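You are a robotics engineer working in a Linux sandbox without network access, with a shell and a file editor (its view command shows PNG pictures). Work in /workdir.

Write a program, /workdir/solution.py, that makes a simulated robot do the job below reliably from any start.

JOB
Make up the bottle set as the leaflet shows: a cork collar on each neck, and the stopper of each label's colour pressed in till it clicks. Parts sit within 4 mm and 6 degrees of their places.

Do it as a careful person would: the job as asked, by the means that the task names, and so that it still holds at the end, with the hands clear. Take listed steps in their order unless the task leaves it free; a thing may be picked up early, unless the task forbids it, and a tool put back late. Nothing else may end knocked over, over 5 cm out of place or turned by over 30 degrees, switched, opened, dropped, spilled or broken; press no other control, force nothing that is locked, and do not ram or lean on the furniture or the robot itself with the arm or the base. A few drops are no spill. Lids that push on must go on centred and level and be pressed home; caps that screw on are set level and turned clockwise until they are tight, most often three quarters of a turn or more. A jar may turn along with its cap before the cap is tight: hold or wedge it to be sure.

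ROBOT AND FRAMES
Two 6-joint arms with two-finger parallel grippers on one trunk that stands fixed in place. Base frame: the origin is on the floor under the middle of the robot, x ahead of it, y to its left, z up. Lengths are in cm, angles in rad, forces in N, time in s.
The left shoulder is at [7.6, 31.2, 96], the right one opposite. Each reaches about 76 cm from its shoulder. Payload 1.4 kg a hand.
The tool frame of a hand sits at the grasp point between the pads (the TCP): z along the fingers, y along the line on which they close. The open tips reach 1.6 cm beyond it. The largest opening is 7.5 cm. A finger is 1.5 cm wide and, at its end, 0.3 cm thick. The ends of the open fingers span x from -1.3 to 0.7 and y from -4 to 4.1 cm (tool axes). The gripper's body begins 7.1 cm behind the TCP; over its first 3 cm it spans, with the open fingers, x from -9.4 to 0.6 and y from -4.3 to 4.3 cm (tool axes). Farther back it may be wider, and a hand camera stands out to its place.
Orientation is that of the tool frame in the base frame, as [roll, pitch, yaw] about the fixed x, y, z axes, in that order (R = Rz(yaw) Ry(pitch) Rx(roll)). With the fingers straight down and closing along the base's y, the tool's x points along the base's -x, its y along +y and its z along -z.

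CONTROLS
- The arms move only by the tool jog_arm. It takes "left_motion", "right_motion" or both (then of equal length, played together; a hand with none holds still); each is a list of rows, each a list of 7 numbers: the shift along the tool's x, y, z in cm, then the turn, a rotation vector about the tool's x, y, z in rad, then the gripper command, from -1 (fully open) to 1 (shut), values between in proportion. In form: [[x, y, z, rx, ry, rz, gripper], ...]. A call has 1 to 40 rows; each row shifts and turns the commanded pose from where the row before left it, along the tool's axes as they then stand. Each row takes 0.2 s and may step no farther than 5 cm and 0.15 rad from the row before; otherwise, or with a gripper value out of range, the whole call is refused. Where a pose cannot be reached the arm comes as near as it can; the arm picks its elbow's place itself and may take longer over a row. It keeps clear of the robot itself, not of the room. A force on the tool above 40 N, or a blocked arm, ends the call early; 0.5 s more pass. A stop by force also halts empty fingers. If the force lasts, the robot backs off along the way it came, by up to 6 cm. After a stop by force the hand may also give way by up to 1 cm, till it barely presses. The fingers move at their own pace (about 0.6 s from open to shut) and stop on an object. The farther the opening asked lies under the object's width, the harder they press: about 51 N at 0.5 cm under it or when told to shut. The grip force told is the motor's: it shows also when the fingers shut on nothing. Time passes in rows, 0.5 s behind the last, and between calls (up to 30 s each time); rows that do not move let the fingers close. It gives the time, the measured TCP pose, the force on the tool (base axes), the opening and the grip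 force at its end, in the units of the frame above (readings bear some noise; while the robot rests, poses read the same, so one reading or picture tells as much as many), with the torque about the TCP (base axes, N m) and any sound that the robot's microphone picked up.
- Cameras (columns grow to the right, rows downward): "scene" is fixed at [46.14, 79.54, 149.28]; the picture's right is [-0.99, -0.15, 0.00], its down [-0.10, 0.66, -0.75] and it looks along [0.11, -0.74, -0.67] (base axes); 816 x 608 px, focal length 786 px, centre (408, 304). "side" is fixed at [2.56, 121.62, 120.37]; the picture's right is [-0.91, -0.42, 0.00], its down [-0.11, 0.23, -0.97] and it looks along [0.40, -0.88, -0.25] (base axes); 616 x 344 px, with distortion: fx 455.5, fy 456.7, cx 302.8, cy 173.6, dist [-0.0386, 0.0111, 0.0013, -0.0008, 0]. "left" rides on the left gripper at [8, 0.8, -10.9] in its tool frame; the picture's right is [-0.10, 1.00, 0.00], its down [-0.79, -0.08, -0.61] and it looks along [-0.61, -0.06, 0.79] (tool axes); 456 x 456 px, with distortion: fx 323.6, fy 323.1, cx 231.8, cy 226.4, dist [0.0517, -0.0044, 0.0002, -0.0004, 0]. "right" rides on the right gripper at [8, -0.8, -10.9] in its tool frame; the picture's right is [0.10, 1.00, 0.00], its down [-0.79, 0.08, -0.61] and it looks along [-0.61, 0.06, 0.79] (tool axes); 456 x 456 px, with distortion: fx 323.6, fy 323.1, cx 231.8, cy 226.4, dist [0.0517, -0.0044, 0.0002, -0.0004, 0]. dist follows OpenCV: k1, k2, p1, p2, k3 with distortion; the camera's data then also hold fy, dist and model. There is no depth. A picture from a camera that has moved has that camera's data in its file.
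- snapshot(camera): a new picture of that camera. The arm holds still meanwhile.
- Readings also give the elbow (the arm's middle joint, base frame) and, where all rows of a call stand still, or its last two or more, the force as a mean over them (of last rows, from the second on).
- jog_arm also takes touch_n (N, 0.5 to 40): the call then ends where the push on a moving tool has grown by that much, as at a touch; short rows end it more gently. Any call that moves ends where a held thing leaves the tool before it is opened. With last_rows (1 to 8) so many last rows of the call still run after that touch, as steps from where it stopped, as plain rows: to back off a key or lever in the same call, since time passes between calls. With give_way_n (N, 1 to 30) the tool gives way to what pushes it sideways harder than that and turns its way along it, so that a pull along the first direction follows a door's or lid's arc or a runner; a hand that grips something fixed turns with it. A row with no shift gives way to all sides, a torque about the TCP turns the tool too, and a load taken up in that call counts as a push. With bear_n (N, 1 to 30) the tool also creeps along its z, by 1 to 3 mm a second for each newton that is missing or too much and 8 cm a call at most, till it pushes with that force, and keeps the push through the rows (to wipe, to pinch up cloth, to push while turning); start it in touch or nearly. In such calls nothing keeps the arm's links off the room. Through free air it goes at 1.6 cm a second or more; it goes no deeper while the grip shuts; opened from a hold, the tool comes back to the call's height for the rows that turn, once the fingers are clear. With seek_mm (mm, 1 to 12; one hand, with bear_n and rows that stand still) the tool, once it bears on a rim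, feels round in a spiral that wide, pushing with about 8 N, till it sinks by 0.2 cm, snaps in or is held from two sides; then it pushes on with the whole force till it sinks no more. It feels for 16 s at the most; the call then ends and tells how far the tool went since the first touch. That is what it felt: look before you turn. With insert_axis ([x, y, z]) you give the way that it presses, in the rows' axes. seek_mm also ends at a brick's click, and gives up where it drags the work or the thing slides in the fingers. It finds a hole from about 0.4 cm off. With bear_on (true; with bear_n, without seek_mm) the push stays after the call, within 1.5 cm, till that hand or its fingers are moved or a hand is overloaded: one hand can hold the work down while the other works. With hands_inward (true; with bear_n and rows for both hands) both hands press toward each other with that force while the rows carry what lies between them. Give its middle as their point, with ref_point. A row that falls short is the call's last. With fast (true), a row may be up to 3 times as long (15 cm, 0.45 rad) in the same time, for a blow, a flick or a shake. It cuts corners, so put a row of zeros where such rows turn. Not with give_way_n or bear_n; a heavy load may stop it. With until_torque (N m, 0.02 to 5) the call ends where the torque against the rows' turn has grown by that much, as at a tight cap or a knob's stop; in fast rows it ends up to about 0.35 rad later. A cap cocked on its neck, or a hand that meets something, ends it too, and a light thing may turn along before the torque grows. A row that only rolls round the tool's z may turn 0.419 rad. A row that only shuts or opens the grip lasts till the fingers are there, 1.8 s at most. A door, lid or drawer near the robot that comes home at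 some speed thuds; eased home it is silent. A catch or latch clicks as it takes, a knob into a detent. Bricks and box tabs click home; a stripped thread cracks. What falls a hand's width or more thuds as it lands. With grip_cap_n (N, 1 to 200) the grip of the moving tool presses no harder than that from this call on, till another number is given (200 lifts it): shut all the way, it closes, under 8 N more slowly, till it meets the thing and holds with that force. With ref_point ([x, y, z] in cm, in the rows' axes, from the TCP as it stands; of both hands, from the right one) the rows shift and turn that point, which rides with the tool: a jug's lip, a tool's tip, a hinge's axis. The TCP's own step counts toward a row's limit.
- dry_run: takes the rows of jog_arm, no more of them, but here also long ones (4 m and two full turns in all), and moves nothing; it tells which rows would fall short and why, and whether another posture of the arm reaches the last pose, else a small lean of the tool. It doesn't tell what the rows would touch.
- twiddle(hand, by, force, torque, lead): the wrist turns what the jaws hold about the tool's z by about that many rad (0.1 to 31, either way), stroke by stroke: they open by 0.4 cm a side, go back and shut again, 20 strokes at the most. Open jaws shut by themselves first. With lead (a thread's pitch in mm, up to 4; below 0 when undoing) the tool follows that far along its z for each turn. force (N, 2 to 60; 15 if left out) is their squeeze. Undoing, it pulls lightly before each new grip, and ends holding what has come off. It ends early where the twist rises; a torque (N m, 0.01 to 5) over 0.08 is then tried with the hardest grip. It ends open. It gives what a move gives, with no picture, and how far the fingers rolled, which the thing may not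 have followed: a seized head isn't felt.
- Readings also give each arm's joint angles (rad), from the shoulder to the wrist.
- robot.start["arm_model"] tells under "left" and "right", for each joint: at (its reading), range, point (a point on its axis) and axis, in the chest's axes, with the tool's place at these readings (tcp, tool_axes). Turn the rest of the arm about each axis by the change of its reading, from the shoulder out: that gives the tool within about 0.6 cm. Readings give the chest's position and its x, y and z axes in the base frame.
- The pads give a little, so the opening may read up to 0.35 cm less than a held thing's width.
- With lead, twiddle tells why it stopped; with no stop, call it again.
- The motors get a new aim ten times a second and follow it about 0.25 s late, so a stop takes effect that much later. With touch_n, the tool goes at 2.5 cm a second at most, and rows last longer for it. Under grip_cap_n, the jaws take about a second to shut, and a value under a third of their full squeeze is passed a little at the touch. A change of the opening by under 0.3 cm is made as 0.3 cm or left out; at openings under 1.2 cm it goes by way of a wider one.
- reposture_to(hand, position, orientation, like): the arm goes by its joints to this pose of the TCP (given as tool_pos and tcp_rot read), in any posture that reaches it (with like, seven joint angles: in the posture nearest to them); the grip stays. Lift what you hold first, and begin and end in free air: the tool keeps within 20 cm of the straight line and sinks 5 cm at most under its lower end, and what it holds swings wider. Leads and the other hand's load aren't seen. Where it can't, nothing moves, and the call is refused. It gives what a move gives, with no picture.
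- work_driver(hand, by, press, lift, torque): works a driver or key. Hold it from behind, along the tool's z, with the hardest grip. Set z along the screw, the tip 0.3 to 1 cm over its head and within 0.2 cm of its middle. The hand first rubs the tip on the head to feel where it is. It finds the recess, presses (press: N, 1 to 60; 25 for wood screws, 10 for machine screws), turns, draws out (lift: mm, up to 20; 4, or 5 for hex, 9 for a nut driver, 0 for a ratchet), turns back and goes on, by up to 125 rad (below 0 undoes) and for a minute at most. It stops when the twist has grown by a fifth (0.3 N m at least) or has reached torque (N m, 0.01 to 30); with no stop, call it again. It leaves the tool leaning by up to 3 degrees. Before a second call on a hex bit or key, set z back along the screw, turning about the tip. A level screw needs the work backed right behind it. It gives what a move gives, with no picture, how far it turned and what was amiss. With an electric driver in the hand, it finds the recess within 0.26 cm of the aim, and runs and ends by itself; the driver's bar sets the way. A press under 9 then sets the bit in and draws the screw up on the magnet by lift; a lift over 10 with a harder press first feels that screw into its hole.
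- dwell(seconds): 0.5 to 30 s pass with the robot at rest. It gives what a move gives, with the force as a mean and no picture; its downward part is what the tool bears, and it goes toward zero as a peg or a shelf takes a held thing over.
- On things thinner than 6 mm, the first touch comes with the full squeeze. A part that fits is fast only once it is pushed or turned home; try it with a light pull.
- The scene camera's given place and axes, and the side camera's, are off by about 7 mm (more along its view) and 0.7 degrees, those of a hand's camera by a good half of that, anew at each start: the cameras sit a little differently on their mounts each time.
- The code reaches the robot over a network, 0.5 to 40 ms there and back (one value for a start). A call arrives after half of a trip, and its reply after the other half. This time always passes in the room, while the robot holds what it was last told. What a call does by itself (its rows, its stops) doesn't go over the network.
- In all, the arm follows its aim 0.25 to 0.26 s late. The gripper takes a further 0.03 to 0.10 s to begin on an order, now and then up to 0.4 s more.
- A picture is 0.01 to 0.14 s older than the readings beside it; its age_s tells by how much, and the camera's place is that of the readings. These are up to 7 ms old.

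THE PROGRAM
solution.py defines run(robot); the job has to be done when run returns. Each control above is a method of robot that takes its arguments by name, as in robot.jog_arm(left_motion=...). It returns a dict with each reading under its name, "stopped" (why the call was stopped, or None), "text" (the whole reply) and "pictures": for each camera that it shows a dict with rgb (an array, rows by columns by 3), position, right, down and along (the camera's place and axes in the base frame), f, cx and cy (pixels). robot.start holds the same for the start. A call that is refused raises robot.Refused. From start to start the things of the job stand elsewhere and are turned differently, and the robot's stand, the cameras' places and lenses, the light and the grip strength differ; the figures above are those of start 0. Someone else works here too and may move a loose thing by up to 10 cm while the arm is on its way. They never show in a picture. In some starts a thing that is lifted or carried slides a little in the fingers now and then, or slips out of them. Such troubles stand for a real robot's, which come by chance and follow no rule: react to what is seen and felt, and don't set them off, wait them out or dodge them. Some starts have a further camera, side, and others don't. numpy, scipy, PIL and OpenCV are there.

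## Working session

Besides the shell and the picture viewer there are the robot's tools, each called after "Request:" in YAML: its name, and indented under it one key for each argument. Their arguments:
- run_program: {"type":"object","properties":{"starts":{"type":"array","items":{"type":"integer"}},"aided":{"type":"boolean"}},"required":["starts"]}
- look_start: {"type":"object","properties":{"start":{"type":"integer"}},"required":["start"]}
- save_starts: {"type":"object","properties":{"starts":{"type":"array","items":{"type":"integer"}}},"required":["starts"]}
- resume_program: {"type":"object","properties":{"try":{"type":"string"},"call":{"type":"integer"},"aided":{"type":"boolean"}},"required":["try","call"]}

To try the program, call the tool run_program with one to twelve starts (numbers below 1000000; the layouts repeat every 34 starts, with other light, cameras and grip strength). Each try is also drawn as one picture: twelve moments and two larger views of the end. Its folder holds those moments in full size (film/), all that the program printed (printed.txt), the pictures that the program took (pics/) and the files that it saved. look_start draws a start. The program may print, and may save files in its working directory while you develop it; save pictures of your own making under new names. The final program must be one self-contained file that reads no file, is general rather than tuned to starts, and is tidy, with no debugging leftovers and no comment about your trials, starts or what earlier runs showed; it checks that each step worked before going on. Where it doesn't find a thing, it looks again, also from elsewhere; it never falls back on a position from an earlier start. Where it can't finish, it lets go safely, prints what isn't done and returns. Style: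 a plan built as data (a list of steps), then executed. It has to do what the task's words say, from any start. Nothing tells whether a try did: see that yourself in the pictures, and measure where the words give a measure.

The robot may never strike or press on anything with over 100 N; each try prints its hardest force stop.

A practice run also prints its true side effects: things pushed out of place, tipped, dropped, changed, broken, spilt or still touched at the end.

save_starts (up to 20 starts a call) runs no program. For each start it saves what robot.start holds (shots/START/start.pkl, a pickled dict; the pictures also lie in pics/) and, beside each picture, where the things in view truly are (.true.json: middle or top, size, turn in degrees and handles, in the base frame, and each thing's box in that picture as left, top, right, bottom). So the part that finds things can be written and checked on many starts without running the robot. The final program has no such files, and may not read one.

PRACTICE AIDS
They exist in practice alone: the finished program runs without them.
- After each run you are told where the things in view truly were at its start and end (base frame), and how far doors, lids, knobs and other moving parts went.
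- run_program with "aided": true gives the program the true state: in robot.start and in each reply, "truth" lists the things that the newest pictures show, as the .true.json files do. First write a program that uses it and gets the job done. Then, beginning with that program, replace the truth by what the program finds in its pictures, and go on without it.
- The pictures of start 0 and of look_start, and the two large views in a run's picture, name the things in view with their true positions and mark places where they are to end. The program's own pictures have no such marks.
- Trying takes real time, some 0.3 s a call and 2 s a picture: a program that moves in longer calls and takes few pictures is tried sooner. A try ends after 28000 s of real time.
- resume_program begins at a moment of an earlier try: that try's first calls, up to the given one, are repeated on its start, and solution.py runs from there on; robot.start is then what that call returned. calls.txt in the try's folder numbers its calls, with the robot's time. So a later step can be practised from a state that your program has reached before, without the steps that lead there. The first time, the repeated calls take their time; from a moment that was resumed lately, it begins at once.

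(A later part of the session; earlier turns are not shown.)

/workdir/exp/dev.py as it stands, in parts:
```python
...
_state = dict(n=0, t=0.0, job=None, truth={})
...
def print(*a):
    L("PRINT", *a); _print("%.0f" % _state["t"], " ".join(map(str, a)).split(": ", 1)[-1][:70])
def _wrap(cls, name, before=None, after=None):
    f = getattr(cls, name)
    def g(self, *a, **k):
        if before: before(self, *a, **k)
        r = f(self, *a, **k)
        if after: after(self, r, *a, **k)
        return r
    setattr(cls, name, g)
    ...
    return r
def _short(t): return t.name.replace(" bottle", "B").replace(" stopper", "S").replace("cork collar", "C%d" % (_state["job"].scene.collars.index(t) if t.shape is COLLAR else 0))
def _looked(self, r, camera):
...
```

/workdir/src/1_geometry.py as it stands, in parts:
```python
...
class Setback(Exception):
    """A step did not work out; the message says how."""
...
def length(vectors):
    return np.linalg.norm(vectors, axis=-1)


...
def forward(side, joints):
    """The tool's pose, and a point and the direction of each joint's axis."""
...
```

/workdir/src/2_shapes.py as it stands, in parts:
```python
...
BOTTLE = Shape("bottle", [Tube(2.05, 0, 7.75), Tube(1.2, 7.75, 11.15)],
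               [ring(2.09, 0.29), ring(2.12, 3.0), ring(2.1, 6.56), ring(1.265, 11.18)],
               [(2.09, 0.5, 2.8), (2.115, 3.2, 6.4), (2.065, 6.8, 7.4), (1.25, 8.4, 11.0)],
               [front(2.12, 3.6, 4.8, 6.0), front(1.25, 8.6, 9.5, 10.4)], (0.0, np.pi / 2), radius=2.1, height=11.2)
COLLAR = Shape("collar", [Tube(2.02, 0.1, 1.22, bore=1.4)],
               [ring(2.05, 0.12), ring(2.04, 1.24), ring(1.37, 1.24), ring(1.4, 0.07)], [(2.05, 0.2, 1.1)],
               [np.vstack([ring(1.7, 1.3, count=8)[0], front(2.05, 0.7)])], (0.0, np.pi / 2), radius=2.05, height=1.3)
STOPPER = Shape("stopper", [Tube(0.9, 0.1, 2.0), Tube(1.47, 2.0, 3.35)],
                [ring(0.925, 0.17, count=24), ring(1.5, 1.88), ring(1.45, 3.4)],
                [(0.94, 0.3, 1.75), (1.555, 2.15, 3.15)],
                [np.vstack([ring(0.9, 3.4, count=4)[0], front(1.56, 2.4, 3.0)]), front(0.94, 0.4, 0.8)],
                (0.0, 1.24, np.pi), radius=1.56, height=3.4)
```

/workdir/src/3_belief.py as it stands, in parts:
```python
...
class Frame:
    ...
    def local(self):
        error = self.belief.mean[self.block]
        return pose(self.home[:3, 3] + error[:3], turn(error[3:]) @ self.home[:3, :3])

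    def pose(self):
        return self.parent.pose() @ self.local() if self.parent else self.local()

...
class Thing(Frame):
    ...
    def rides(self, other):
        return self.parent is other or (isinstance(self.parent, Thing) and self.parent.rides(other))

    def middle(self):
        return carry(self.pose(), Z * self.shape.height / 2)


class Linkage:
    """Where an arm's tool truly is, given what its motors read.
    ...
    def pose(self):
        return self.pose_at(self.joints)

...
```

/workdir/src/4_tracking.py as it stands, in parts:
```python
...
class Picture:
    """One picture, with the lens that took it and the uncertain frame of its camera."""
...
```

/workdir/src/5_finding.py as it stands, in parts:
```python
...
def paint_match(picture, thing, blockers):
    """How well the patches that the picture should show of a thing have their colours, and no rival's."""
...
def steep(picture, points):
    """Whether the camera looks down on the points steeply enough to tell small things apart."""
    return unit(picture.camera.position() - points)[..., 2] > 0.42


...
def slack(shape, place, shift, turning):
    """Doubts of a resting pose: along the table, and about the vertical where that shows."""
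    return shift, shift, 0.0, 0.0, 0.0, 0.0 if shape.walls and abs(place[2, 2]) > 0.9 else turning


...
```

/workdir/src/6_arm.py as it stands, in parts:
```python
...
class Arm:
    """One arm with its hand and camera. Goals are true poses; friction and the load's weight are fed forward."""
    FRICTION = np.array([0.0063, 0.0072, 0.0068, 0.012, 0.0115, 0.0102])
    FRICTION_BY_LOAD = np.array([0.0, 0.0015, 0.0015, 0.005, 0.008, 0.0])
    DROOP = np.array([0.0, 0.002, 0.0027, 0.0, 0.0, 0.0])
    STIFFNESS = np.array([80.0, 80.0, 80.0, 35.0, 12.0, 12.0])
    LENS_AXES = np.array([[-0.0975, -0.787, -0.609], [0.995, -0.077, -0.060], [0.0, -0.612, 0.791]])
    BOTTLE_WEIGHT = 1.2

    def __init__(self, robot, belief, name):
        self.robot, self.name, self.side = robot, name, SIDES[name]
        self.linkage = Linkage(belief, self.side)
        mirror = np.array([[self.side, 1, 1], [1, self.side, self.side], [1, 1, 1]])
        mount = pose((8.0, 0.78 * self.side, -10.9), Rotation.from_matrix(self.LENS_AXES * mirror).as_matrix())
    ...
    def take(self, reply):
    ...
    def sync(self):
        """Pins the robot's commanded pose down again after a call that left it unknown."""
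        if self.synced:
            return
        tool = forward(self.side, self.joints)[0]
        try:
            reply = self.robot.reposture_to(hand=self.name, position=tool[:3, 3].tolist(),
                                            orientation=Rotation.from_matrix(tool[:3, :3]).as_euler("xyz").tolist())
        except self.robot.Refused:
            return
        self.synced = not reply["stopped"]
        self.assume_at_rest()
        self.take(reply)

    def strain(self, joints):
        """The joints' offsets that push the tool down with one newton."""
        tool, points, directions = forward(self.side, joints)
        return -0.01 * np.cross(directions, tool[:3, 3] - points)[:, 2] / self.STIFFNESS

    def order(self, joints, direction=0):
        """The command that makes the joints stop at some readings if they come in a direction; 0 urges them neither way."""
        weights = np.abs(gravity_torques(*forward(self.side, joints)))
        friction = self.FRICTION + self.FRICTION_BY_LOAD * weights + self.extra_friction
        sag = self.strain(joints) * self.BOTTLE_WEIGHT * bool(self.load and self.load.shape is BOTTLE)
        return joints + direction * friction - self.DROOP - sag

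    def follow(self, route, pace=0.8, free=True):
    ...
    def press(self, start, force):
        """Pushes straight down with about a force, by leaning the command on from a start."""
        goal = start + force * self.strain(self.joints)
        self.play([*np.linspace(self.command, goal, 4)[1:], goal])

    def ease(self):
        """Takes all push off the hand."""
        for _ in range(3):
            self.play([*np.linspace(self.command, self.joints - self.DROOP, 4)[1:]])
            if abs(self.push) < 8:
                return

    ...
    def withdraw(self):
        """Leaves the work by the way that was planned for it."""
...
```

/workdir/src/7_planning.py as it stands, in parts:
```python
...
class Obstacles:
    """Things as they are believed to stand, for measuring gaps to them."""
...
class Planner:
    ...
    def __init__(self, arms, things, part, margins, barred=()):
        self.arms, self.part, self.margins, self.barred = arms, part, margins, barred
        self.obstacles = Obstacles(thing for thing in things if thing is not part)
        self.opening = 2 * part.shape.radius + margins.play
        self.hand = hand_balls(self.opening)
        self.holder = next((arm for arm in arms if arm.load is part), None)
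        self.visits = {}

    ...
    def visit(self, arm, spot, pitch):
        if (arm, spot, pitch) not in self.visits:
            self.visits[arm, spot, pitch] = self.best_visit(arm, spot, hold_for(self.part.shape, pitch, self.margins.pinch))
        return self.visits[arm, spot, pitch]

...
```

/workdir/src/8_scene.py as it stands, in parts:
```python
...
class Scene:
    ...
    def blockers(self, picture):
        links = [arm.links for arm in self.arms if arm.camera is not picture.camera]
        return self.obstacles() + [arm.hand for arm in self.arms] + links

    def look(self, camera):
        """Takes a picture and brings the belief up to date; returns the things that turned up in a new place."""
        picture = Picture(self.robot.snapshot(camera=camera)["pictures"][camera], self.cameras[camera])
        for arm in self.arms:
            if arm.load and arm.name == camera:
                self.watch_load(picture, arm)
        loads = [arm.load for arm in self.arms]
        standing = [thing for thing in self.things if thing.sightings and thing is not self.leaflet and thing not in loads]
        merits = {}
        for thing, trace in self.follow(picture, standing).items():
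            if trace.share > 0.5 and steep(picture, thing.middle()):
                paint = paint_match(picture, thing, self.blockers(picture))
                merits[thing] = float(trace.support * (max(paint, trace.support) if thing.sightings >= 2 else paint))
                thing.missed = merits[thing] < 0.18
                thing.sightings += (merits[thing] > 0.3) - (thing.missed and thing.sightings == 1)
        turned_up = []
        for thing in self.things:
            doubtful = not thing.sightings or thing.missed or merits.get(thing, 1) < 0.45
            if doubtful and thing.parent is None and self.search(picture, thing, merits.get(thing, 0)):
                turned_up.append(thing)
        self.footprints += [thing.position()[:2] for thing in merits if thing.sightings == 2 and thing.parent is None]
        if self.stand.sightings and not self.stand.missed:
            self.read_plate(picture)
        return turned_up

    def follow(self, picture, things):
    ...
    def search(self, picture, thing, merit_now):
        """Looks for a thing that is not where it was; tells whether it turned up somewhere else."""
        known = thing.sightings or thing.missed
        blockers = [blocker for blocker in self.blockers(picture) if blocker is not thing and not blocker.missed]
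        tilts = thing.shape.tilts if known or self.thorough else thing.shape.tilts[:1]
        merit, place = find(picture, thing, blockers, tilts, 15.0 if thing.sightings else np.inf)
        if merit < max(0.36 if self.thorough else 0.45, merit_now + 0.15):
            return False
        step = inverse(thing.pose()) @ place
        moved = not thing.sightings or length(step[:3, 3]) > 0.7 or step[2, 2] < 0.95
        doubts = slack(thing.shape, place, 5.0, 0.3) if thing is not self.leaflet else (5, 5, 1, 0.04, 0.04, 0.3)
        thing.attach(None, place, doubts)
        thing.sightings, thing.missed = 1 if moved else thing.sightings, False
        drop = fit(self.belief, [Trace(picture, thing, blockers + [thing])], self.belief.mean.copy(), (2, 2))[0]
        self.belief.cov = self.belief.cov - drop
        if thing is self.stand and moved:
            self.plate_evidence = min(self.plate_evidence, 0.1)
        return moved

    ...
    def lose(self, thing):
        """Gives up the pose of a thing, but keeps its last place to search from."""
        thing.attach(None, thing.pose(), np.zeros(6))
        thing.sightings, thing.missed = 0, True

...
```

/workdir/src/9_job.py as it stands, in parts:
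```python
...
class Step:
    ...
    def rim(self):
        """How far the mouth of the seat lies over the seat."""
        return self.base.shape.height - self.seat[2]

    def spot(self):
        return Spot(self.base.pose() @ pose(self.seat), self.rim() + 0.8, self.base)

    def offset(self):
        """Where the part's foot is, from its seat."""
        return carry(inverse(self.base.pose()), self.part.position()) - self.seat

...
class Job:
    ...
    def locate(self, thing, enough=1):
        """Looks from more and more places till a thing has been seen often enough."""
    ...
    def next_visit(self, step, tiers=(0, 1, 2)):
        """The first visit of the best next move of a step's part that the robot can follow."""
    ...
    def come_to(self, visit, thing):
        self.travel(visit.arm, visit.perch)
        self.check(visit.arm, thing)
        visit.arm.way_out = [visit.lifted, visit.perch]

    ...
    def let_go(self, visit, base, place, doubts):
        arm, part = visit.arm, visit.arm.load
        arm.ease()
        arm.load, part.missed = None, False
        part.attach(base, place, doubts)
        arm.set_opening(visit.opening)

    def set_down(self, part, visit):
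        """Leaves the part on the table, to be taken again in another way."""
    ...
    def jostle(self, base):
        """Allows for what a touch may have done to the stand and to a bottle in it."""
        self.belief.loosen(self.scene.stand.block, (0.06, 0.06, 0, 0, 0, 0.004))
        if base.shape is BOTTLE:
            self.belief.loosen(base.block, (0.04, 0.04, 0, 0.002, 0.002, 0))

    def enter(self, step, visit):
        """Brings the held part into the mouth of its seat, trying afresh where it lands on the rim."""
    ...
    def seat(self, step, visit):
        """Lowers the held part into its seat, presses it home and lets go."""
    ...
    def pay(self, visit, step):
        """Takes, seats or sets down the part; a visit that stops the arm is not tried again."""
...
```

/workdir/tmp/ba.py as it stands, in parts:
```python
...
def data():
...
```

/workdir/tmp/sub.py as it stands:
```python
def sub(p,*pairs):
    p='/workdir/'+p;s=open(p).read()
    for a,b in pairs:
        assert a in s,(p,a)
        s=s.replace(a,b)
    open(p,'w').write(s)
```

```bash
cd /workdir && cat src/9_job.py
```

```text
# ------------------------------------------------------------------ the job

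@dataclass(eq=False)
class Step:
    """Puts a part into its seat, which is given as the place of its foot in the frame of its base."""
    stage: int
    words: str
    part: Thing
    base: Thing
    seat: tuple
    clicks: bool = False
    needs: list = field(default_factory=list)
    done: bool = False

    def rim(self):
        """How far the mouth of the seat lies over the seat."""
        return self.base.shape.height - self.seat[2]

    def spot(self):
        return Spot(self.base.pose() @ pose(self.seat), self.rim() + 0.8, self.base)

    def offset(self):
        """Where the part's foot is, from its seat."""
        return carry(inverse(self.base.pose()), self.part.position()) - self.seat

    def due(self):
        return not self.done and all(need.done for need in self.needs)


def make_plan(scene):
    """The leaflet's steps: bottles from the far end of the stand on, then collars, then stoppers."""
    holes = carry(scene.stand.pose(), np.outer(HOLES, X))
    collars = sorted(scene.collars, key=lambda collar: collar.position()[1])
    ranks = np.argsort(np.argsort(holes[:, 1]))
    plan = []
    for index in np.argsort(-length(holes - arm_root(1))):
        bottle, collar, stopper = scene.bottles[index], collars[ranks[index]], scene.stoppers[index]
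        stand_up = Step(1, f"stand the {bottle.name} in its hole", bottle, scene.stand, (HOLES[index], 0, 0.8))
        slip_on = Step(2, f"put a collar on the {bottle.name}", collar, bottle, (0, 0, 7.8), needs=[stand_up])
        press_in = Step(3, f"press the {stopper.name} into the {bottle.name}", stopper, bottle, (0, 0, 9.3),
                        clicks=True, needs=[stand_up, slip_on])
        plan += [stand_up, slip_on, press_in]
    return sorted(plan, key=lambda step: step.stage)


class Job:
    """Carries out steps with the arms, checking each move against pictures and readings."""
    AIMS = ((0, 0), (0, 0), (0.15, 0), (-0.1, 0.12), (-0.1, -0.12), (0.25, 0.1))  # outward and across, for each try
    ROUNDS, ATTEMPTS = 3, 7

    def __init__(self, robot):
        self.scene = Scene(robot)
        self.arms, self.belief, self.barred = self.scene.arms, self.scene.belief, []

    # moving about

    def lookout(self, arm, heading, radius, height, pitch):
        """A high pose that faces a heading; the arm swings outward only as far as the room is known to be free."""
        room = self.scene.width(arm.side) - abs(arm_root(arm.side)[1]) - 4
        swing = arm.side * min(arm.side * heading, np.arcsin(min(room / (radius + 14), 1)))
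        place = arm_root(arm.side) * (1, 1, 0) + (radius * np.cos(swing), radius * np.sin(swing), height)
        return pose(place, tool_rotation(heading, pitch))

    def route(self, arm, goal):
        """Joint readings that lead to a high pose above the things, drawn in as far as the leaflet requires."""
        balls = hand_balls(FULL_OPENING)
        if arm.load:
            balls = np.vstack([balls, part_balls(arm.load.shape, arm.load.local())])
        tall = Obstacles(thing for thing in self.scene.obstacles() if thing.shape in (LEAFLET, TRUNK))
        end, drawn_in = arm.linkage.solve(goal), arm.linkage.solve(self.lookout(arm, 0, 25, 104, 0.3))
        if end is None:
            raise Obstruction(f"the {arm.name} arm cannot reach there")
        routes = []
        for pull in (0.0, 0.4, 1.0):
            route, gap = [], np.inf
            for share in np.linspace(0, 1, 13)[1:-1]:
                joints = arm.joints + share * (end - arm.joints)
                joints[1:4] += pull * min(1, 3 * share, 3 - 3 * share) * (drawn_in - joints)[1:4]
                tool = arm.linkage.pose_at(joints)
                joints[1] -= max(0, CEILING - 0.5 - lowest(balls, tool)) / length(tool[:2, 3] - arm_root(arm.side)[:2])
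                gap = min(gap, tall.gap(carry(arm.linkage.pose_at(joints), balls[:, :3]), balls[:, 3]))
                route.append(joints)
            routes.append((min(gap, 2.5) - 0.2 * pull, route + [end]))
        return max(routes, key=lambda option: option[0])[1]

    def travel(self, arm, goal):
        self.clear_for(arm)
        arm.sync()
        arm.parked = False
        arm.follow(self.route(arm, goal))

    def clear_for(self, worker):
        """Parks the other arms at the sides."""
        for arm in self.arms:
            if arm is not worker and not arm.parked:
                arm.sync()
                arm.follow(self.route(arm, self.lookout(arm, 0.6 * arm.side, 16, 103, 0.05)))
                arm.parked = True

    # looking

    def look_at(self, target, arm, swing=0.0, radius=None):
        """Points a hand's camera at a place on the table and takes a picture."""
        way = target[:2] - arm_root(arm.side)[:2]
        heading = np.clip(np.arctan2(way[1], way[0]) + swing, -1.3, 1.3)
        radius = radius or np.clip(length(way) - 17, 17, 42)
        goal = self.lookout(arm, heading, radius, 104, np.interp(length(way), (20, 60), (-0.08, 0.3)))
        self.clear_for(arm)
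        if arm.passes(self.route(arm, goal)):
            self.travel(arm, goal)
            self.scene.look(arm.name)

    def look_over(self):
        """Takes a picture of the whole table with the arms out of the way."""
        self.clear_for(None)
        self.scene.look("scene")

    def nearest_first(self, place):
        return sorted(self.arms, key=lambda arm: length(place - arm_root(arm.side)))

    def locate(self, thing, enough=1):
        """Looks from more and more places till a thing has been seen often enough."""
        last = thing.position()
        near, far = self.nearest_first(last)
        views = [(last, near, 0.0), None, (last, far, 0.0), (last, near, 0.3), (last, near, -0.3)] if last.any() else [None]
        views += [(np.array([x, y * arm.side]), arm, 0.0) for arm in (near, far)
                  for x, y in ((25, 55), (55, 50), (62, 22), (55, -5), (30, 0), (27, 28))]
        for count, view in enumerate(views):
            if thing.sightings >= enough and not thing.missed:
                break
            self.scene.thorough = count > 0
            if count == 4 and thing.missed and thing is not self.scene.stand:
                self.scene.lose(thing)
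            self.look_at(*view) if view else self.look_over()
        self.scene.thorough = False
        return thing.sightings >= enough and not thing.missed

    def survey(self):
        """Finds all things, and the front of the stand."""
        scene = self.scene
        self.look_over()
        for arm in self.arms:
            for heading in (-0.6, 0.25):
                self.travel(arm, self.lookout(arm, heading * arm.side, 22, 106, 0.35))
                scene.look(arm.name)
        for thing in scene.things:
            self.locate(thing, 1 if thing is scene.leaflet else 2)
        if not scene.stand.sightings:
            raise Setback("the stand is nowhere to be seen")
        for radius, arm in itertools.product((17, 30), self.arms):
            if scene.plate_evidence < 0.3:
                self.look_at(scene.stand.position(), arm, radius=radius)
        if scene.plate_evidence < 0.05:
            raise Setback("the front of the stand cannot be told")

    def check(self, arm, thing):
        """Takes a picture with a hand's camera; the work goes on only if all is as it was planned for."""
        for moved in self.scene.look(arm.name):
            if moved is thing or (thing and thing.rides(moved)) or length((moved.position() - arm.pose()[:3, 3])[:2]) < 25:
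                raise Setback(f"the {moved.name} is not where it was")
        for needed in self.scene.things:
            if needed.missed and thing and (needed is thing or thing.rides(needed)):
                raise Setback(f"the {needed.name} is not to be seen")

    # handling

    def holder_of(self, part):
        return next((arm for arm in self.arms if arm.load is part), None)

    def next_visit(self, step, tiers=(0, 1, 2)):
        """The first visit of the best next move of a step's part that the robot can follow."""
        part, goal = step.part, step.spot()
        start = Spot(part.pose(), goal.rise, step.base) if part.parent is step.base else Spot(part.pose())
        for margins in MARGINS:
            for _ in range(5):
                planner = Planner(self.arms, self.scene.obstacles(), part, margins, self.barred)
                visits = planner.next_visits(None if planner.holder else start, goal, self.scene.free_places(), tiers)
                if not visits:
                    break
                arm = visits[0].arm
                self.clear_for(arm)
                refused = [visit for visit in visits if not arm.passes(self.route(arm, visit.perch) + arm.straight(
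                    visit.perch, visit.lifted) + arm.straight(visit.lifted, visit.work()))]
                if not refused:
                    return visits[0]
                self.barred += refused
        raise Setback(f"no hand has a way for the {part.name}")

    def come_to(self, visit, thing):
        self.travel(visit.arm, visit.perch)
        self.check(visit.arm, thing)
        visit.arm.way_out = [visit.lifted, visit.perch]

    def take(self, part, visit):
        arm = visit.arm

        def work(height=0.0):
            return shifted(part.pose() @ visit.spin @ inverse(visit.hold), Z * height)

        arm.opening = visit.opening
        self.come_to(visit, part)
        arm.glide(work(visit.spot.rise), work(0.5))
        self.check(arm, part)
        for _ in range(3):
            arm.glide(work(), free=False)
            error = length((carry(arm.pose(), PINCH) - carry(work(), PINCH)) * (0.55, 0.55, 1))
            if error < 0.27:
                break
        if error > 0.6:
            raise Obstruction(f"the hand did not get down to the {part.name}")
        arm.set_opening(0)
        if not arm.holds(part.shape):
            arm.set_opening(visit.opening)
            part.missed = True
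            raise Setback(f"the fingers did not close on the {part.name}")
        seen = inverse(arm.pose()) @ part.pose()
        pinch = carry(seen, Z * GRIP_HEIGHT[part.shape.name]) * (1, 0, 1)
        hold = hold_for(part.shape, np.arctan2(-seen[0, 2], -seen[2, 2]), pinch)
        part.attach(arm.linkage, hold, (0.1, 0.04, 0.06, 0.008, 0.02, 0))
        arm.load = part
        arm.withdraw()
        self.scene.look(arm.name)

    def let_go(self, visit, base, place, doubts):
        arm, part = visit.arm, visit.arm.load
        arm.ease()
        arm.load, part.missed = None, False
        part.attach(base, place, doubts)
        arm.set_opening(visit.opening)

    def set_down(self, part, visit):
        """Leaves the part on the table, to be taken again in another way."""
        arm, place = visit.arm, visit.spot.place @ visit.spin

        def work(height):
            return shifted(place @ inverse(part.local()), Z * height)

        self.come_to(visit, None)
        arm.glide(work(1.2), work(0.7))
        self.check(arm, None)
        arm.glide(work(-0.15), free=False)
        arm.press(arm.command, 1.5)
        place[:2, 3] = part.position()[:2]
        self.let_go(visit, None, place, slack(part.shape, place, 0.3, 0.1))
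        arm.withdraw()
        self.scene.look(arm.name)

    def jostle(self, base):
        """Allows for what a touch may have done to the stand and to a bottle in it."""
        self.belief.loosen(self.scene.stand.block, (0.06, 0.06, 0, 0, 0, 0.004))
        if base.shape is BOTTLE:
            self.belief.loosen(base.block, (0.04, 0.04, 0, 0.002, 0.002, 0))

    def enter(self, step, visit):
        """Brings the held part into the mouth of its seat, trying afresh where it lands on the rim."""
        arm, part, rim = visit.arm, step.part, step.rim()
        for outward, across in self.AIMS:
            arm.glide(*(self.over_seat(step, visit, rim + height) for height in (1.8, 0.8)))
            self.check(arm, step.base)
            mouth = carry(step.base.pose(), step.seat + Z * rim)
            away = unit((mouth - arm_root(arm.side)) * (1, 1, 0))
            mouth += (outward + 0.03) * away + across * np.cross(Z, away)
            arm.line_up(part.local()[:3, 3], mouth, 0.12 if part.shape is BOTTLE else 0.07)
            arm.sink(part.local()[:3, 3], mouth[2] - 1.3)
            if step.offset()[2] > rim - 0.5:
                arm.press(arm.command, 2.5)
            self.jostle(step.base)
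            if step.offset()[2] < rim - 0.5:
                return
            arm.ease()
        raise Obstruction(f"the {part.name} does not find its way in")

    @staticmethod
    def over_seat(step, visit, height):
        """The tool's pose that holds the part at a height over its seat."""
        return shifted(step.spot().place, Z * height) @ visit.spin @ inverse(step.part.local())

    def seat(self, step, visit):
        """Lowers the held part into its seat, presses it home and lets go."""
        arm, part = visit.arm, step.part
        self.come_to(visit, step.base)
        arm.heard_click = False
        self.enter(step, visit)
        arm.glide(self.over_seat(step, visit, -0.1), pace=0.25, free=False)
        start = (arm.command + arm.order(arm.joints)) / 2
        for force in range(6, 48, 5) if step.clicks else (4, 8, 12, 16):
            if arm.heard_click or arm.push > 32 or (not step.clicks and force > 4 and step.offset()[2] < 0.25):
                break
            arm.press(start, force)
        self.jostle(step.base)
        if not (arm.heard_click if step.clicks else step.offset()[2] < 0.5):
            arm.ease()
            raise Setback(f"the {part.name} does not go home")
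        doubts = (0.06, 0.06, 0.03, 0.003, 0.003, 0) if part.shape is BOTTLE else (0.08, 0.08, 0.15, 0.01, 0.01, 0)
        self.let_go(visit, step.base, pose(step.seat), doubts)
        step.done = True
        arm.withdraw()
        self.scene.look(arm.name)

    def recover(self, step):
        """Brings the hands up after a setback, and notes where a part that has left them may be."""
        for arm in self.arms:
            for _ in range(4):
                if arm.load and not arm.holds(arm.load.shape):
                    over_seat = arm.load is step.part and length(step.offset()[:2]) < 1.0
                    self.scene.lose(arm.load)
                    if over_seat:
                        step.part.attach(step.base, pose(step.seat), (0.1, 0.1, 0.3, 0.03, 0.03, 0))
                        step.part.sightings = 2
                    arm.load, arm.opening = None, max(arm.width, 2 * arm.load.shape.radius + 0.8)
                try:
                    arm.set_opening(0 if arm.load else arm.opening)
                    arm.withdraw()
                    break
                except Setback:
                    continue

    def attempt(self, step):
        """Makes the next move of a step."""
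        part = step.part
        for thing in (self.scene.stand, step.base, part):
            if not self.holder_of(thing) and not self.locate(thing):
                raise Setback(f"the {thing.name} is nowhere to be seen")
        if part.parent is step.base and not step.clicks and step.offset()[2] < 0.25:
            step.done = True
        else:
            self.pay(self.next_visit(step), step)

    def pay(self, visit, step):
        """Takes, seats or sets down the part; a visit that stops the arm is not tried again."""
        try:
            if not visit.arm.load:
                self.take(step.part, visit)
            elif visit.spot.base:
                self.seat(step, visit)
            else:
                self.set_down(step.part, visit)
        except Obstruction:
            self.barred.append(visit)
            raise

    def pursue(self, step, plan):
        """Works on a step till it is done or has failed too often; the hands end empty."""
        setbacks = 0
        for _ in range(4 * self.ATTEMPTS):
            for other in plan:
                other.done &= other.part.parent is other.base
            giving_up = not step.due() or setbacks >= self.ATTEMPTS
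            if giving_up and not self.holder_of(step.part):
                return
            try:
                self.pay(self.next_visit(step, (1, 2)), step) if giving_up else self.attempt(step)
            except Setback as setback:
                print(f"{step.words}: {setback}")
                setbacks += 1
                self.recover(step)

    def review(self, plan):
        """Looks at the stand; a step whose part has left its seat is due again."""
        stand = self.scene.stand
        self.look_at(stand.position(), self.nearest_first(stand.position())[0])
        for step in plan:
            if step.done and self.locate(stand):
                step.done = self.locate(step.part) and step.part.parent is step.base and step.offset()[2] < 0.4

    def execute(self, plan):
        for stage in sorted({step.stage for step in plan}):
            steps = [step for step in plan if step.stage <= stage]
            for _ in range(self.ROUNDS):
                if not any(step.due() for step in steps):
                    break
                self.barred = []
                for step in steps:
                    self.pursue(step, plan)
                self.review(steps)


def run(robot):
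    job, plan = Job(robot), []
    try:
        job.survey()
        plan = make_plan(job.scene)
        job.execute(plan)
        job.clear_for(None)
    except Setback as setback:
        print("stopped:", setback)
    for words in [step.words for step in plan if not step.done] if plan else ["the whole job"]:
        print("not done:", words)
```

```bash
cd /workdir && df -h . | tail -1; du -sh runs; cat tmp/lg.sh tmp/sum.py tmp/core.py | head -90; ls runs/019_start10 | head -20; grep -h -A14 "VISIT press.*held" runs/019_start10/log.txt | grep -v "look\|hold" | head -5
```

```text
/dev/vda        252G  3.6G   78G   5% /
1.7G	runs
#!/bin/bash
# lg.sh run_start t0 t1
awk -v a=$2 -v b=$3 '$1>=a && $1<=b' /workdir/runs/$1/log.txt | grep -v -E "${4:-zzzz}" | sed 's/  */ /g; s/\[ /[/g; s/ \]/]/g' | cut -c1-${W:-190}
import sys,glob,re
for d in sorted(glob.glob('/workdir/runs/%s_start*'%sys.argv[1]), key=lambda s:int(s.split('start')[-1])):
    try: L=open(d+'/log.txt').read().splitlines()
    except Exception: continue
    n=lambda k:sum(k in l for l in L)
    print(d.split('/')[-1], 'visits',n('VISIT'),'sinks',n(' sink '),'doubt',n('DOUBT'),'looks',n(' look '),'end',L[-1][:6] if 'END' not in ''.join(L[-4:]) else [l for l in L if 'END' in l][0][:6])
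    for l in L:
        if 'PRINT' in l: print('    ',l.replace('PRINT','')[:130])
import glob,pickle,sys,time
for f in sorted(glob.glob('/workdir/src/[0-9]_*.py')): exec(compile(open(f).read(),f,'exec'))
np.set_printoptions(precision=3,suppress=True,linewidth=170)
allt=pickle.load(open('/workdir/tmp/allt.pkl','rb'))
def overlay(pic,traces,sc=2):
    im=cv2.resize(pic.rgb,None,fx=sc,fy=sc,interpolation=cv2.INTER_CUBIC)[...,::-1].copy()
    for t in traces:
        for u,o,s in zip(t.pixels,t.offsets,t.sharpness): cv2.circle(im,tuple(((u+.5)*sc-.5).round().astype(int)),1,(0,255,0) if s>.4 and abs(o)<1 else (0,0,255),-1)
        cv2.putText(im,'%.2f'%t.support,tuple((t.pixels.mean(0)*sc).astype(int)),0,.45,(255,0,255),1)
    return im
def tile(ims,n,out='/workdir/tmp/a.png'):
    h=max(i.shape[0] for i in ims);w=max(i.shape[1] for i in ims)
    ims=[np.pad(i,((0,h-i.shape[0]),(0,w-i.shape[1]),(0,0))) for i in ims]
    while len(ims)%n: ims.append(ims[0]*0)
    cv2.imwrite(out,np.vstack([np.hstack(ims[k:k+n]) for k in range(0,len(ims),n)]))
def shape_of(n): return STAND if 'stand' in n else HOLDER if 'holder' in n else BOTTLE if 'l bottle' in n else COLLAR if 'collar' in n else STOPPER if 'l stopper' in n else None
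def true_pose(t): return pose(t['centre'][:2]+[74],turn(Z*np.radians(t['yaw']+(90 if 'holder' in t['name'] else 0))))
calls.txt
film
film.png
log.txt
o001.jpg
o002.jpg
o003.jpg
o004.jpg
o005.jpg
o006.jpg
o007.jpg
o008.jpg
o009.jpg
o010.jpg
o011.jpg
o012.jpg
o013.jpg
o014.jpg
o015.jpg
o016.jpg
 335.8 VISIT press the red stopper into the green bottle right held pitch 41 cost 0.2 open 5.3 at [55.5  -0.08 84.13] q [0.55 0.8  1.24 0.42 1.62 0.07] cpu 40
 340.0      glide err [-0.31  0.21 -0.06] 0.4deg F [-0.3  0.3  2.2] off [0.3  0.24 2.63]
 349.9      line_up off [-0.01 -0.19  2.9 ] F [-5.6 -3.9 -1.7] c-q [ 7 -2  0 -1 -1 -1] w 3.02
 349.9       miss [ 0.02 -0.05]
 351.9      sink off [-0.02  0.17  0.97] F [-3.1 -1.8  1.6] c-q [ 3 28 -3  0 -1  0] w 3.02
```

```bash
cd /workdir && for s in 10 13; do awk '/VISIT press.*held/{p=1} /VISIT.*take/{p=0} p' runs/019_start$s/log.txt | grep "VISIT\|press off\|ease\|snap\|sink" | cut -c1-170 | head -32; done
```

```text
 335.8 VISIT press the red stopper into the green bottle right held pitch 41 cost 0.2 open 5.3 at [55.5  -0.08 84.13] q [0.55 0.8  1.24 0.42 1.62 0.07] cpu 40
 351.9      sink off [-0.02  0.17  0.97] F [-3.1 -1.8  1.6] c-q [ 3 28 -3  0 -1  0] w 3.02
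 354.8      press off [ 0.09 -0.33  0.09] F [1.9 1.3 5.9] c-q [ 1 26 31 23 -3 -5] arg 6 w 3.02
 356.1      press off [ 0.14 -0.4  -0.01] F [-0.9 -0.9  9.5] c-q [ 1 62 45 54 -6 -5] arg 11 w 3.02
 357.5      press off [ 0.35 -0.84 -0.13] F [ 0.6  0.5 14.4] c-q [  0  95  54 110  -5  -5] arg 16 w 2.99
 358.9      press off [ 0.2  -0.99 -0.26] F [-3.6 -2.1 18.3] c-q [  2 129  73 143  -7  -4] arg 21 w 3.02
 360.2     right ['heard: snap'] None
 360.2      press off [ 0.34 -1.21 -0.7 ] F [-3.7 -2.2 22.2] c-q [  1 158  84 191 -11  -3] arg 26 w 2.99
 361.9      ease off [ 0.5  -1.86  0.15] F [1.5 1.1 2.3] c-q [ 1  3  7 13  1 -3] w 2.99
 400.7 VISIT press the black stopper into the brown bottle right held pitch 39 cost 0.2 open 5.3 at [53.26  7.11 84.13] q [0.66 0.94 0.96 0.6  1.58 0.02] cpu 44
 417.1      sink off [0.06 0.05 1.42] F [-0.3  0.3  2.4] c-q [ 3 35 -2  0 -1  1] w 3.02
 418.5      press off [0.01 0.17 0.11] F [0.9 1.  3.3] c-q [ 3 32  4 15  0  0] arg 2.5 w 3.02
 421.4      press off [ 0.11 -0.3   0.09] F [3.4 2.2 5.7] c-q [ 2 30 25 25 -4 -2] arg 6 w 3.02
 422.8      press off [ 0.25 -0.27 -0.04] F [ 0.2 -0.2  9.8] c-q [ 0 64 46 45 -7 -3] arg 11 w 3.02
 424.1      press off [ 0.28 -0.67 -0.15] F [-0.4 -0.4 15. ] c-q [ 1 99 60 88 -7 -3] arg 16 w 3.02
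 425.5      press off [ 0.36 -0.98 -0.32] F [-4.4 -3.2 17. ] c-q [  2 135  71 134  -6  -2] arg 21 w 3.02
 426.8      press off [ 0.29 -1.18 -0.71] F [-5.1 -4.  22.6] c-q [  3 169  82 176  -4   1] arg 26 w 3.02
 428.2      press off [ 0.37 -1.07 -1.46] F [-2.3 -2.6 27.3] c-q [  2 193 104 200  -5   0] arg 31 w 3.02
 429.5     right ['heard: snap'] None
 429.5      press off [ 0.41 -1.04 -1.65] F [-4.7 -3.7 31. ] c-q [  1 227 126 217  -8  -1] arg 36 w 3.02
 431.3      ease off [ 0.67 -1.95  0.09] F [-2.8 -3.1  4.2] c-q [ 1 17  6 19 -1 -3] w 3.02
 448.4 VISIT press the white stopper into the blue bottle right held pitch 45 cost 0.2 open 5.3 at [50.87 14.38 84.12] q [ 0.76  0.98  0.95  0.44  1.52 -0.03] cpu 47
 458.3      sink off [-0.06  0.3   0.7 ] F [-4.8 -5.5  0.6] c-q [ 3 25 -5  0  0  1] w 3.02
 461.2      press off [ 0.29 -0.2   0.1 ] F [3.1 2.8 7. ] c-q [-4 31 28 29 -6 -4] arg 6 w 3.02
 462.6      press off [ 0.37 -0.53 -0.05] F [-0.5 -0.3  9.2] c-q [-4 68 40 80 -5 -5] arg 11 w 3.02
 463.9      press off [ 0.45 -0.79 -0.18] F [-1.7 -1.7 12.6] c-q [ -3 104  57 123  -1  -3] arg 16 w 3.02
 465.3     right ['heard: snap'] None
 465.3      press off [ 0.75 -1.25 -0.49] F [-0.9 -0.3 18.2] c-q [ -3 136  67 191   3  -3] arg 21 w 3.02
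 467.0      ease off [ 1.07 -1.53  0.11] F [-1.8 -1.6 -0.1] c-q [-2  5 -4 18  1 -3] w 3.02
 486.8 VISIT press the yellow stopper into the clear bottle left held pitch 15 cost 0.1 open 5.3 at [48.63 21.61 84.12] q [0.19 0.55 1.51 0.76 1.53 0.01] cpu 49
 499.8      sink off [0.12 0.27 0.68] F [-3.4  1.1  1.7] c-q [ 5 24 -5  2 -1  0] w 3.07
 502.8      press off [0.04 0.09 0.14] F [0.7 0.1 4.2] c-q [-2 21 20  0 -3 -3] arg 6 w 3.07
 420.0 VISIT press the yellow stopper into the clear bottle right held pitch 40 cost 0.1 open 5.3 at [57.99  2.24 84.13] q [ 0.54  0.93  0.99  0.5   1.51 -0.02] cpu 66
 435.1      sink off [-0.24  0.05  1.02] F [-7.9 -4.5 -1.1] c-q [-4 33 -5  2 -1  1] w 3.0
 438.0      press off [0.07 0.04 0.03] F [-2.4 -2.4  2.3] c-q [ 2 25 38 13 -4 10] arg 6 w 3.0
 439.4      press off [ 0.07  0.07 -0.12] F [ 0.7 -0.1  8.9] c-q [ 1 63 53 41 -6  9] arg 11 w 3.0
 440.7      press off [ 0.28  0.33 -0.3 ] F [ 0.6 -1.2 13.2] c-q [ 1 96 69 82 -2  7] arg 16 w 3.0
 442.2      press off [ 0.78  0.61 -0.46] F [-2.4 -2.  18.7] c-q [  0 132  77 145   0   7] arg 21 w 3.0
 443.5      press off [ 1.03  0.77 -0.83] F [-4.6 -3.8 21. ] c-q [  0 161 101 186   2   7] arg 26 w 3.0
 444.9     right ['heard: snap'] None
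 444.9      press off [ 0.97  0.81 -1.75] F [-5.1 -2.4 24.9] c-q [  0 185 119 221   5   6] arg 31 w 2.97
 446.6      ease off [1.72 1.34 0.12] F [-3.1 -2.8  2.8] c-q [-2 17 13 10 -4  4] w 3.0
 464.6 VISIT press the white stopper into the blue bottle right held pitch 24 cost 0.4 open 5.3 at [50.53  1.93 84.12] q [0.61 0.94 0.89 0.88 1.53 0.04] cpu 68
 474.4      sink off [-0.17  0.01  1.04] F [-4.4 -2.9 -0.4] c-q [-1 32 -3  0 -3  1] w 3.07
 477.7      press off [-0.12  0.23  0.07] F [4.9 2.8 5.4] c-q [-5 24 31  4 -7  3] arg 6 w 3.04
 479.1      press off [-0.05  0.18 -0.06] F [ 0.2 -0.1  9.6] c-q [-6 66 26 36 -8  2] arg 11 w 3.04
 480.5      press off [-0.04  0.13 -0.23] F [-1.6 -0.6 12.2] c-q [-5 94 50 44 -7  1] arg 16 w 3.04
 481.8      press off [-0.    0.12 -0.38] F [-7.1 -4.8 16. ] c-q [ -4 123  71  55  -2   2] arg 21 w 3.04
 483.2     right ['heard: snap'] None
 483.2      press off [-0.06  0.1  -0.6 ] F [-2.3 -2.2 21.8] c-q [ -5 153  90  65   0   1] arg 26 w 3.04
 484.3      ease off [0.05 0.23 0.01] F [-2.9 -3.3  1.1] c-q [-1  8  0  0  3 -2] w 3.04
 500.7 VISIT press the black stopper into the brown bottle right held pitch 15 cost 0.1 open 5.3 at [42.97  1.6  84.11] q [ 0.7   0.82  1.06  0.99  1.51 -0.04] cpu 70
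 513.1      sink off [-0.29 -0.18  0.43] F [-6.8 -6.1 -1.8] c-q [-2 19 -6  2  1  2] w 3.04
 516.0      press off [0.01 0.15 0.08] F [0.2 0.8 4.3] c-q [-4 18 33 -6 -9  3] arg 6 w 3.04
 517.4      press off [-0.04  0.14 -0.04] F [3.2 1.6 8.2] c-q [-5 46 48  0 -9  3] arg 11 w 3.04
 518.7      press off [ 0.02  0.03 -0.18] F [ 1.1  1.1 13.4] c-q [-3 76 58 10 -6  3] arg 16 w 3.04
 520.1     right ['heard: snap'] None
 520.1      press off [-0.03 -0.03 -0.38] F [-0.3 -1.  17.4] c-q [ -3 105  68  19  -3   3] arg 21 w 3.04
 521.2      ease off [ 0.04 -0.06 -0.02] F [-4.  -4.9 -1.3] c-q [ 0  7 -3 -1  1  0] w 3.04
 542.9 VISIT press the red stopper into the green bottle left held pitch 15 cost 0.1 open 5.3 at [35.25  1.32 84.12] q [0.79 0.46 1.63 0.73 1.57 0.05] cpu 73
 554.5      sink off [-0.17  0.25  0.67] F [-2.7  2.  -0.4] c-q [ 6 20 -7  4  3  0] w 3.04
 557.4      press off [-0.05 -0.02  0.11] F [ 4.4 -3.1  8.1] c-q [ 3 21 24  1  6  6] arg 6 w 3.04
 558.8      press off [-0.04  0.02  0.01] F [ 2.  -0.8 10.4] c-q [ 4 43 40  7  9  7] arg 11 w 3.04
 560.1     left ['heard: snap'] None
```

```bash
cd /workdir && cat >> exp/dev.py <<'EOF'

# ---- recording for offline replay
import io as _io
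_rec = []
def _record(self, r, reply):
    n = self.name
    _rec.append(dict(t=_state["t"], arm=n, c=self.command.copy(), q=self.joints.copy(), F=reply[n + "_contact_force"], M=reply[n + "_torque"], w=self.width,
                     load=self.load.shape.name if self.load else None, tag=_state.get("tag"), pose=self.pose()))
_wrap(Arm, "take", after=_record)
for _n in ("line_up", "sink", "press", "ease", "set_opening", "glide", "sync"):
    _wrap(Arm, _n, before=lambda self, *a, _n=_n, **k: _state.update(tag=_n), after=lambda self, *a, **k: _state.update(tag=None))
class _Pick(_pickle.Pickler):
    def persistent_id(self, o):
        if o is _state["job"].scene.robot: return "None"
        if isinstance(o, dict) and "text" in o and "pictures" in o: return "None"
        if isinstance(o, (type, Shape)):
            for k, v in globals().items():
                if v is o and not k.startswith("_"): return k
_Pic = Picture.__init__
def _newpic(self, data, camera):
    _Pic(self, data, camera)
    job = _state["job"]
    if job:
        d = {k: v for k, v in data.items() if k != "rgb"}; d["png"] = cv2.imencode(".png", np.asarray(data["rgb"]))[1].tobytes()
        name = next(k for k, v in job.scene.cameras.items() if v is camera)
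        with open("s%03d.pkl" % (_state["n"] + 1), "wb") as f: _Pick(f).dump((job.scene, name, d, _state["t"]))
Picture.__init__ = _newpic
_run2 = run
def run(robot):
    try: _run2(robot)
    finally: _pickle.dump(_rec, open("rec.pkl", "wb"))
EOF
cat >> tmp/core.py <<'EOF'
class _Un(pickle.Unpickler):
    def persistent_load(self, k): return None if k=='None' else globals()[k]
def load_state(run, n):
    scene, name, d, t = _Un(open('/workdir/runs/%s/s%03d.pkl'%(run,n),'rb')).load()
    d['rgb']=cv2.imdecode(np.frombuffer(d.pop('png'),np.uint8),1)
    class R:
        def snapshot(self,camera): return dict(pictures={camera:d})
    scene.robot=R()
    return scene,name,d
def short(scene,t): return t.name.replace(" bottle", "B").replace(" stopper", "S").replace("cork collar", "C%d" % (scene.collars.index(t) if t.shape is COLLAR else 0))
EOF
cat > tmp/k4.py <<'EOF'
exec(open('/workdir/tmp/core.py').read())
import re
rows=[]
for f in glob.glob('/workdir/runs/019_*/log.txt'):
    for l in open(f):
        if 'VISIT' in l:
            side=1 if ' left ' in l else -1
            q=np.array(re.search(r' q \[(.*?)\]',l).group(1).split(),float)
        if ' press off [' in l:
            F=np.array(re.search(r' F \[(.*?)\]',l).group(1).split(),float); d=np.array(re.search(r'c-q \[(.*?)\]',l).group(1).split(),float)/1e3
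            tool,p,a=forward(side,q)
            tau=-0.01*np.cross(a,tool[:3,3]-p)@F
            rows.append((*tau,*d,F[2]))
r=np.array(rows); r=r[r[:,12]>7]
for j in (1,2,3):
    A=np.c_[r[:,j],np.ones(len(r))]; k=np.linalg.lstsq(A,r[:,6+j],rcond=None)[0]; print(j,1/k[0],k[1],np.std(A@k-r[:,6+j]),len(r))
EOF
export OMP_NUM_THREADS=1 OPENBLAS_NUM_THREADS=1; python3 tmp/k4.py; head -c 600 runs/019_start10/calls.txt
```

```text
1 82.4395136138762 0.0006429363395731892 0.01420163020914599 174
2 93.60032520445817 0.004448443197340574 0.011050265243548065 174
3 21.078366478093876 0.009121116676499435 0.05769981008343132 174
1 0.9 s reposture_to
2 3.3 s jog_arm
3 4.0 s reposture_to
4 6.2 s jog_arm
5 6.2 s snapshot
6 19.1 s jog_arm
7 19.1 s snapshot
8 23.2 s jog_arm
9 23.2 s snapshot
10 25.7 s jog_arm
11 29.1 s jog_arm
12 29.1 s snapshot
13 32.9 s jog_arm
14 32.9 s snapshot
15 35.4 s jog_arm
16 35.5 s dry_run
17 35.5 s dry_run
18 38.3 s jog_arm
19 38.3 s snapshot
20 41.1 s jog_arm
21 41.1 s snapshot
22 42.5 s jog_arm
23 43.9 s jog_arm
24 46.4 s jog_arm
25 46.5 s snapshot
26 46.7 s dry_run
27 49.9 s jog_arm
28 49.9 s snapshot
29 52.3 s jog_arm
30 52.3 s snapshot
31 54.0 s jog_arm
32 55.6 s jog_arm
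33 57.6 s jog_arm
```

```bash
cd /workdir && cat tmp/sub.py && cp -r src tmp/src_ctx5 && cat > tmp/ed1.py <<'EOF'
exec(open('/workdir/tmp/sub.py').read())
sub('src/6_arm.py',
("STIFFNESS = np.array([80.0, 80.0, 80.0, 35.0, 12.0, 12.0])","STIFFNESS = np.array([80.0, 80.0, 80.0, 20.0, 10.0, 10.0])"),
('''        """Pins the robot's commanded pose down again after a call that left it unknown."""
        if self.synced:
            return
        tool = forward(self.side, self.joints)[0]
        try:
            reply = self.robot.reposture_to(hand=self.name, position=tool[:3, 3].tolist(),
                                            orientation=Rotation.from_matrix(tool[:3, :3]).as_euler("xyz").tolist())
        except self.robot.Refused:
            return
''','''        """Pins the robot's commanded pose down, which a stop of either arm leaves unknown."""
        tool = forward(self.side, self.joints)[0]
        angles = Rotation.from_matrix(tool[:3, :3]).as_euler("xyz")
        try:
            reply = self.robot.reposture_to(hand=self.name, position=tool[:3, 3].tolist(), orientation=angles.tolist(),
                                            like=np.insert(self.joints, 2, 0).tolist())
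        except self.robot.Refused:
            return
'''),
('''    def strain(self, joints):
        """The joints' offsets that push the tool down with one newton."""
        tool, points, directions = forward(self.side, joints)
        return -0.01 * np.cross(directions, tool[:3, 3] - points)[:, 2] / self.STIFFNESS
''','''    def levers(self, joints):
        """The joints' torques (N m) that push the tool down with one newton."""
        tool, points, directions = forward(self.side, joints)
        return -0.01 * np.cross(directions, tool[:3, 3] - points)[:, 2]
'''),
('''        sag = self.strain(joints) * self.BOTTLE_WEIGHT * bool(self.load and self.load.shape is BOTTLE)
        return joints + direction * friction - self.DROOP - sag
''','''        weight = self.BOTTLE_WEIGHT if self.load and self.load.shape is BOTTLE else 0.0
        return joints + direction * friction - self.DROOP - weight * self.levers(joints) / self.STIFFNESS
'''),
("goal = start + force * self.strain(self.joints)","goal = start + force * self.levers(self.joints) * (1 / self.STIFFNESS + Linkage.YIELD[0])"),
)
sub('src/7_planning.py',
("Obstacles(thing for thing in things if thing is not part)","Obstacles(thing for thing in things if thing is not part and not thing.rides(part))"))
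sub('src/8_scene.py',
('''            if trace.share > 0.5 and steep(picture, thing.middle()):
                paint = paint_match(picture, thing, self.blockers(picture))
                merits[thing] = float(trace.support * (max(paint, trace.support) if thing.sightings >= 2 else paint))
                thing.missed = merits[thing] < 0.18
                thing.sightings += (merits[thing] > 0.3) - (thing.missed and thing.sightings == 1)
        turned_up = []
        for thing in self.things:
            doubtful = not thing.sightings or thing.missed or merits.get(thing, 1) < 0.45
            if doubtful and thing.parent is None and self.search(picture, thing, merits.get(thing, 0)):
                turned_up.append(thing)
''','''            if trace.share > 0.5 and steep(picture, thing.middle()):
                paint = paint_match(picture, thing, self.blockers(picture))
                merits[thing] = float(trace.support * (max(paint, trace.support) if thing.sightings >= 2 else paint))
                thing.missed = merits[thing] < 0.18
                thing.sightings += merits[thing] > 0.3
                if thing.missed and thing.sightings == 1:
                    self.lose(thing)
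            elif trace.share > 0.25 and trace.support > 0.55:
                thing.missed = False
        turned_up = []
        for thing in self.things:
            doubtful = not thing.sightings or thing.missed or (merits.get(thing, 1) < 0.45 and not thing.parent)
            if doubtful and thing not in loads and self.search(picture, thing, merits.get(thing, 0)):
                turned_up.append(thing)
'''),
('''        if merit < max(0.36 if self.thorough else 0.45, merit_now + 0.15):
''','''        if merit < max(0.6 if thing.parent else 0.36 if self.thorough else 0.45, merit_now + 0.15):
'''),
('''        blockers = [blocker for blocker in self.blockers(picture) if blocker is not thing and not blocker.missed]
''','''        blockers = [other for other in self.blockers(picture) if other is not thing and (other.parent or not other.missed)]
'''),
('''        moved = not thing.sightings or length(step[:3, 3]) > 0.7 or step[2, 2] < 0.95
''','''        if thing.parent and length(step[:2, 3]) < 2 * thing.shape.radius:
            return False
        moved = not thing.sightings or length(step[:3, 3]) > 0.7 or step[2, 2] < 0.95
'''),
)
sub('src/9_job.py',
("    done: bool = False\n","    clicked: bool = False\n"),
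('''    def due(self):
        return not self.done and all(need.done for need in self.needs)
''','''    def done(self):
        upright = self.part.local()[2, 2] > np.cos(0.075)
        return self.part.parent is self.base and (self.clicked if self.clicks else upright and self.offset()[2] < 0.35)

    def due(self):
        return not self.done() and all(need.done() for need in self.needs)
'''),
('''        for count, view in enumerate(views):
''','''        for count, view in enumerate(views[:5] if thing.parent else views):
'''),
("if count == 4 and thing.missed and thing is not self.scene.stand:","if count == 4 and thing.missed and thing.shape.walls and not thing.parent:"),
('''    def take(self, part, visit):
        arm = visit.arm
''','''    def grip(self, part, visit):
        arm = visit.arm
'''),
('''        arm.load = part
        arm.withdraw()
        self.scene.look(arm.name)
''','''        arm.load = part
'''),
('''        self.let_go(visit, None, place, slack(part.shape, place, 0.3, 0.1))
        arm.withdraw()
        self.scene.look(arm.name)
''','''        self.let_go(visit, None, place, slack(part.shape, place, 0.3, 0.1))
'''),
('''        arm, part, rim = visit.arm, step.part, step.rim()
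        for outward''','''        arm, part, rim = visit.arm, step.part, step.rim()
        self.come_to(visit, step.base)
        for outward'''),
('''        arm, part = visit.arm, step.part
        self.come_to(visit, step.base)
        arm.heard_click = False
        self.enter(step, visit)
        arm.glide''','''        arm, part = visit.arm, step.part
        arm.glide'''),
('''        self.jostle(step.base)
        if not (arm.heard_click if step.clicks else step.offset()[2] < 0.5):
            arm.ease()
            raise Setback(f"the {part.name} does not go home")
        doubts = (0.06, 0.06, 0.03, 0.003, 0.003, 0) if part.shape is BOTTLE else (0.08, 0.08, 0.15, 0.01, 0.01, 0)
        self.let_go(visit, step.base, pose(step.seat), doubts)
        step.done = True
        arm.withdraw()
        self.scene.look(arm.name)
''','''        home = arm.heard_click if step.clicks else step.offset()[2] < 0.5
        arm.press(start, 0)
        self.jostle(step.base)
        if not home:
            raise Setback(f"the {part.name} does not go home")
        self.let_go(visit, step.base, pose(step.seat), self.SEATED_DOUBTS[part.shape])
        step.clicked = arm.heard_click
'''),
('''    ROUNDS, ATTEMPTS = 3, 7
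''','''    SEATED_DOUBTS = {BOTTLE: (0.06, 0.06, 0.03, 0.003, 0.003, 0), COLLAR: (0.08, 0.08, 0.08, 0.01, 0.01, 0),
                     STOPPER: (0.02, 0.02, 0.04, 0.003, 0.003, 0)}
    ROUNDS, ATTEMPTS = 3, 7
'''),
("step.part.sightings = 2","step.part.sightings = 1"),
('''        if part.parent is step.base and not step.clicks and step.offset()[2] < 0.25:
            step.done = True
        else:
            self.pay(self.next_visit(step), step)
''','''        if step.due():
            self.pay(self.next_visit(step), step)
'''),
('''        try:
            if not visit.arm.load:
                self.take(step.part, visit)
            elif visit.spot.base:
                self.seat(step, visit)
            else:
                self.set_down(step.part, visit)
        except Obstruction:
            self.barred.append(visit)
            raise
''','''        arm = visit.arm
        arm.heard_click = False
        try:
            if not arm.load:
                self.grip(step.part, visit)
            elif visit.spot.base:
                self.enter(step, visit)
            else:
                self.set_down(step.part, visit)
            if visit.spot.base:
                self.seat(step, visit)
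            arm.withdraw()
        except Obstruction:
            self.barred.append(visit)
            raise
        self.scene.look(arm.name)
'''),
("other.done &= other.part.parent is other.base","other.clicked &= other.part.parent is other.base"),
('''            if step.done and self.locate(stand):
                step.done = self.locate(step.part) and step.part.parent is step.base and step.offset()[2] < 0.4
''','''            if step.done() and self.locate(stand):
                self.locate(step.part, 2)
'''),
("if not step.done] if plan","if not step.done()] if plan"),
)
EOF
python3 tmp/ed1.py && ./build.sh exp/dev.py
```

```text
def sub(p,*pairs):
    p='/workdir/'+p;s=open(p).read()
    for a,b in pairs:
        assert a in s,(p,a)
        s=s.replace(a,b)
    open(p,'w').write(s)
1924 solution.py
```

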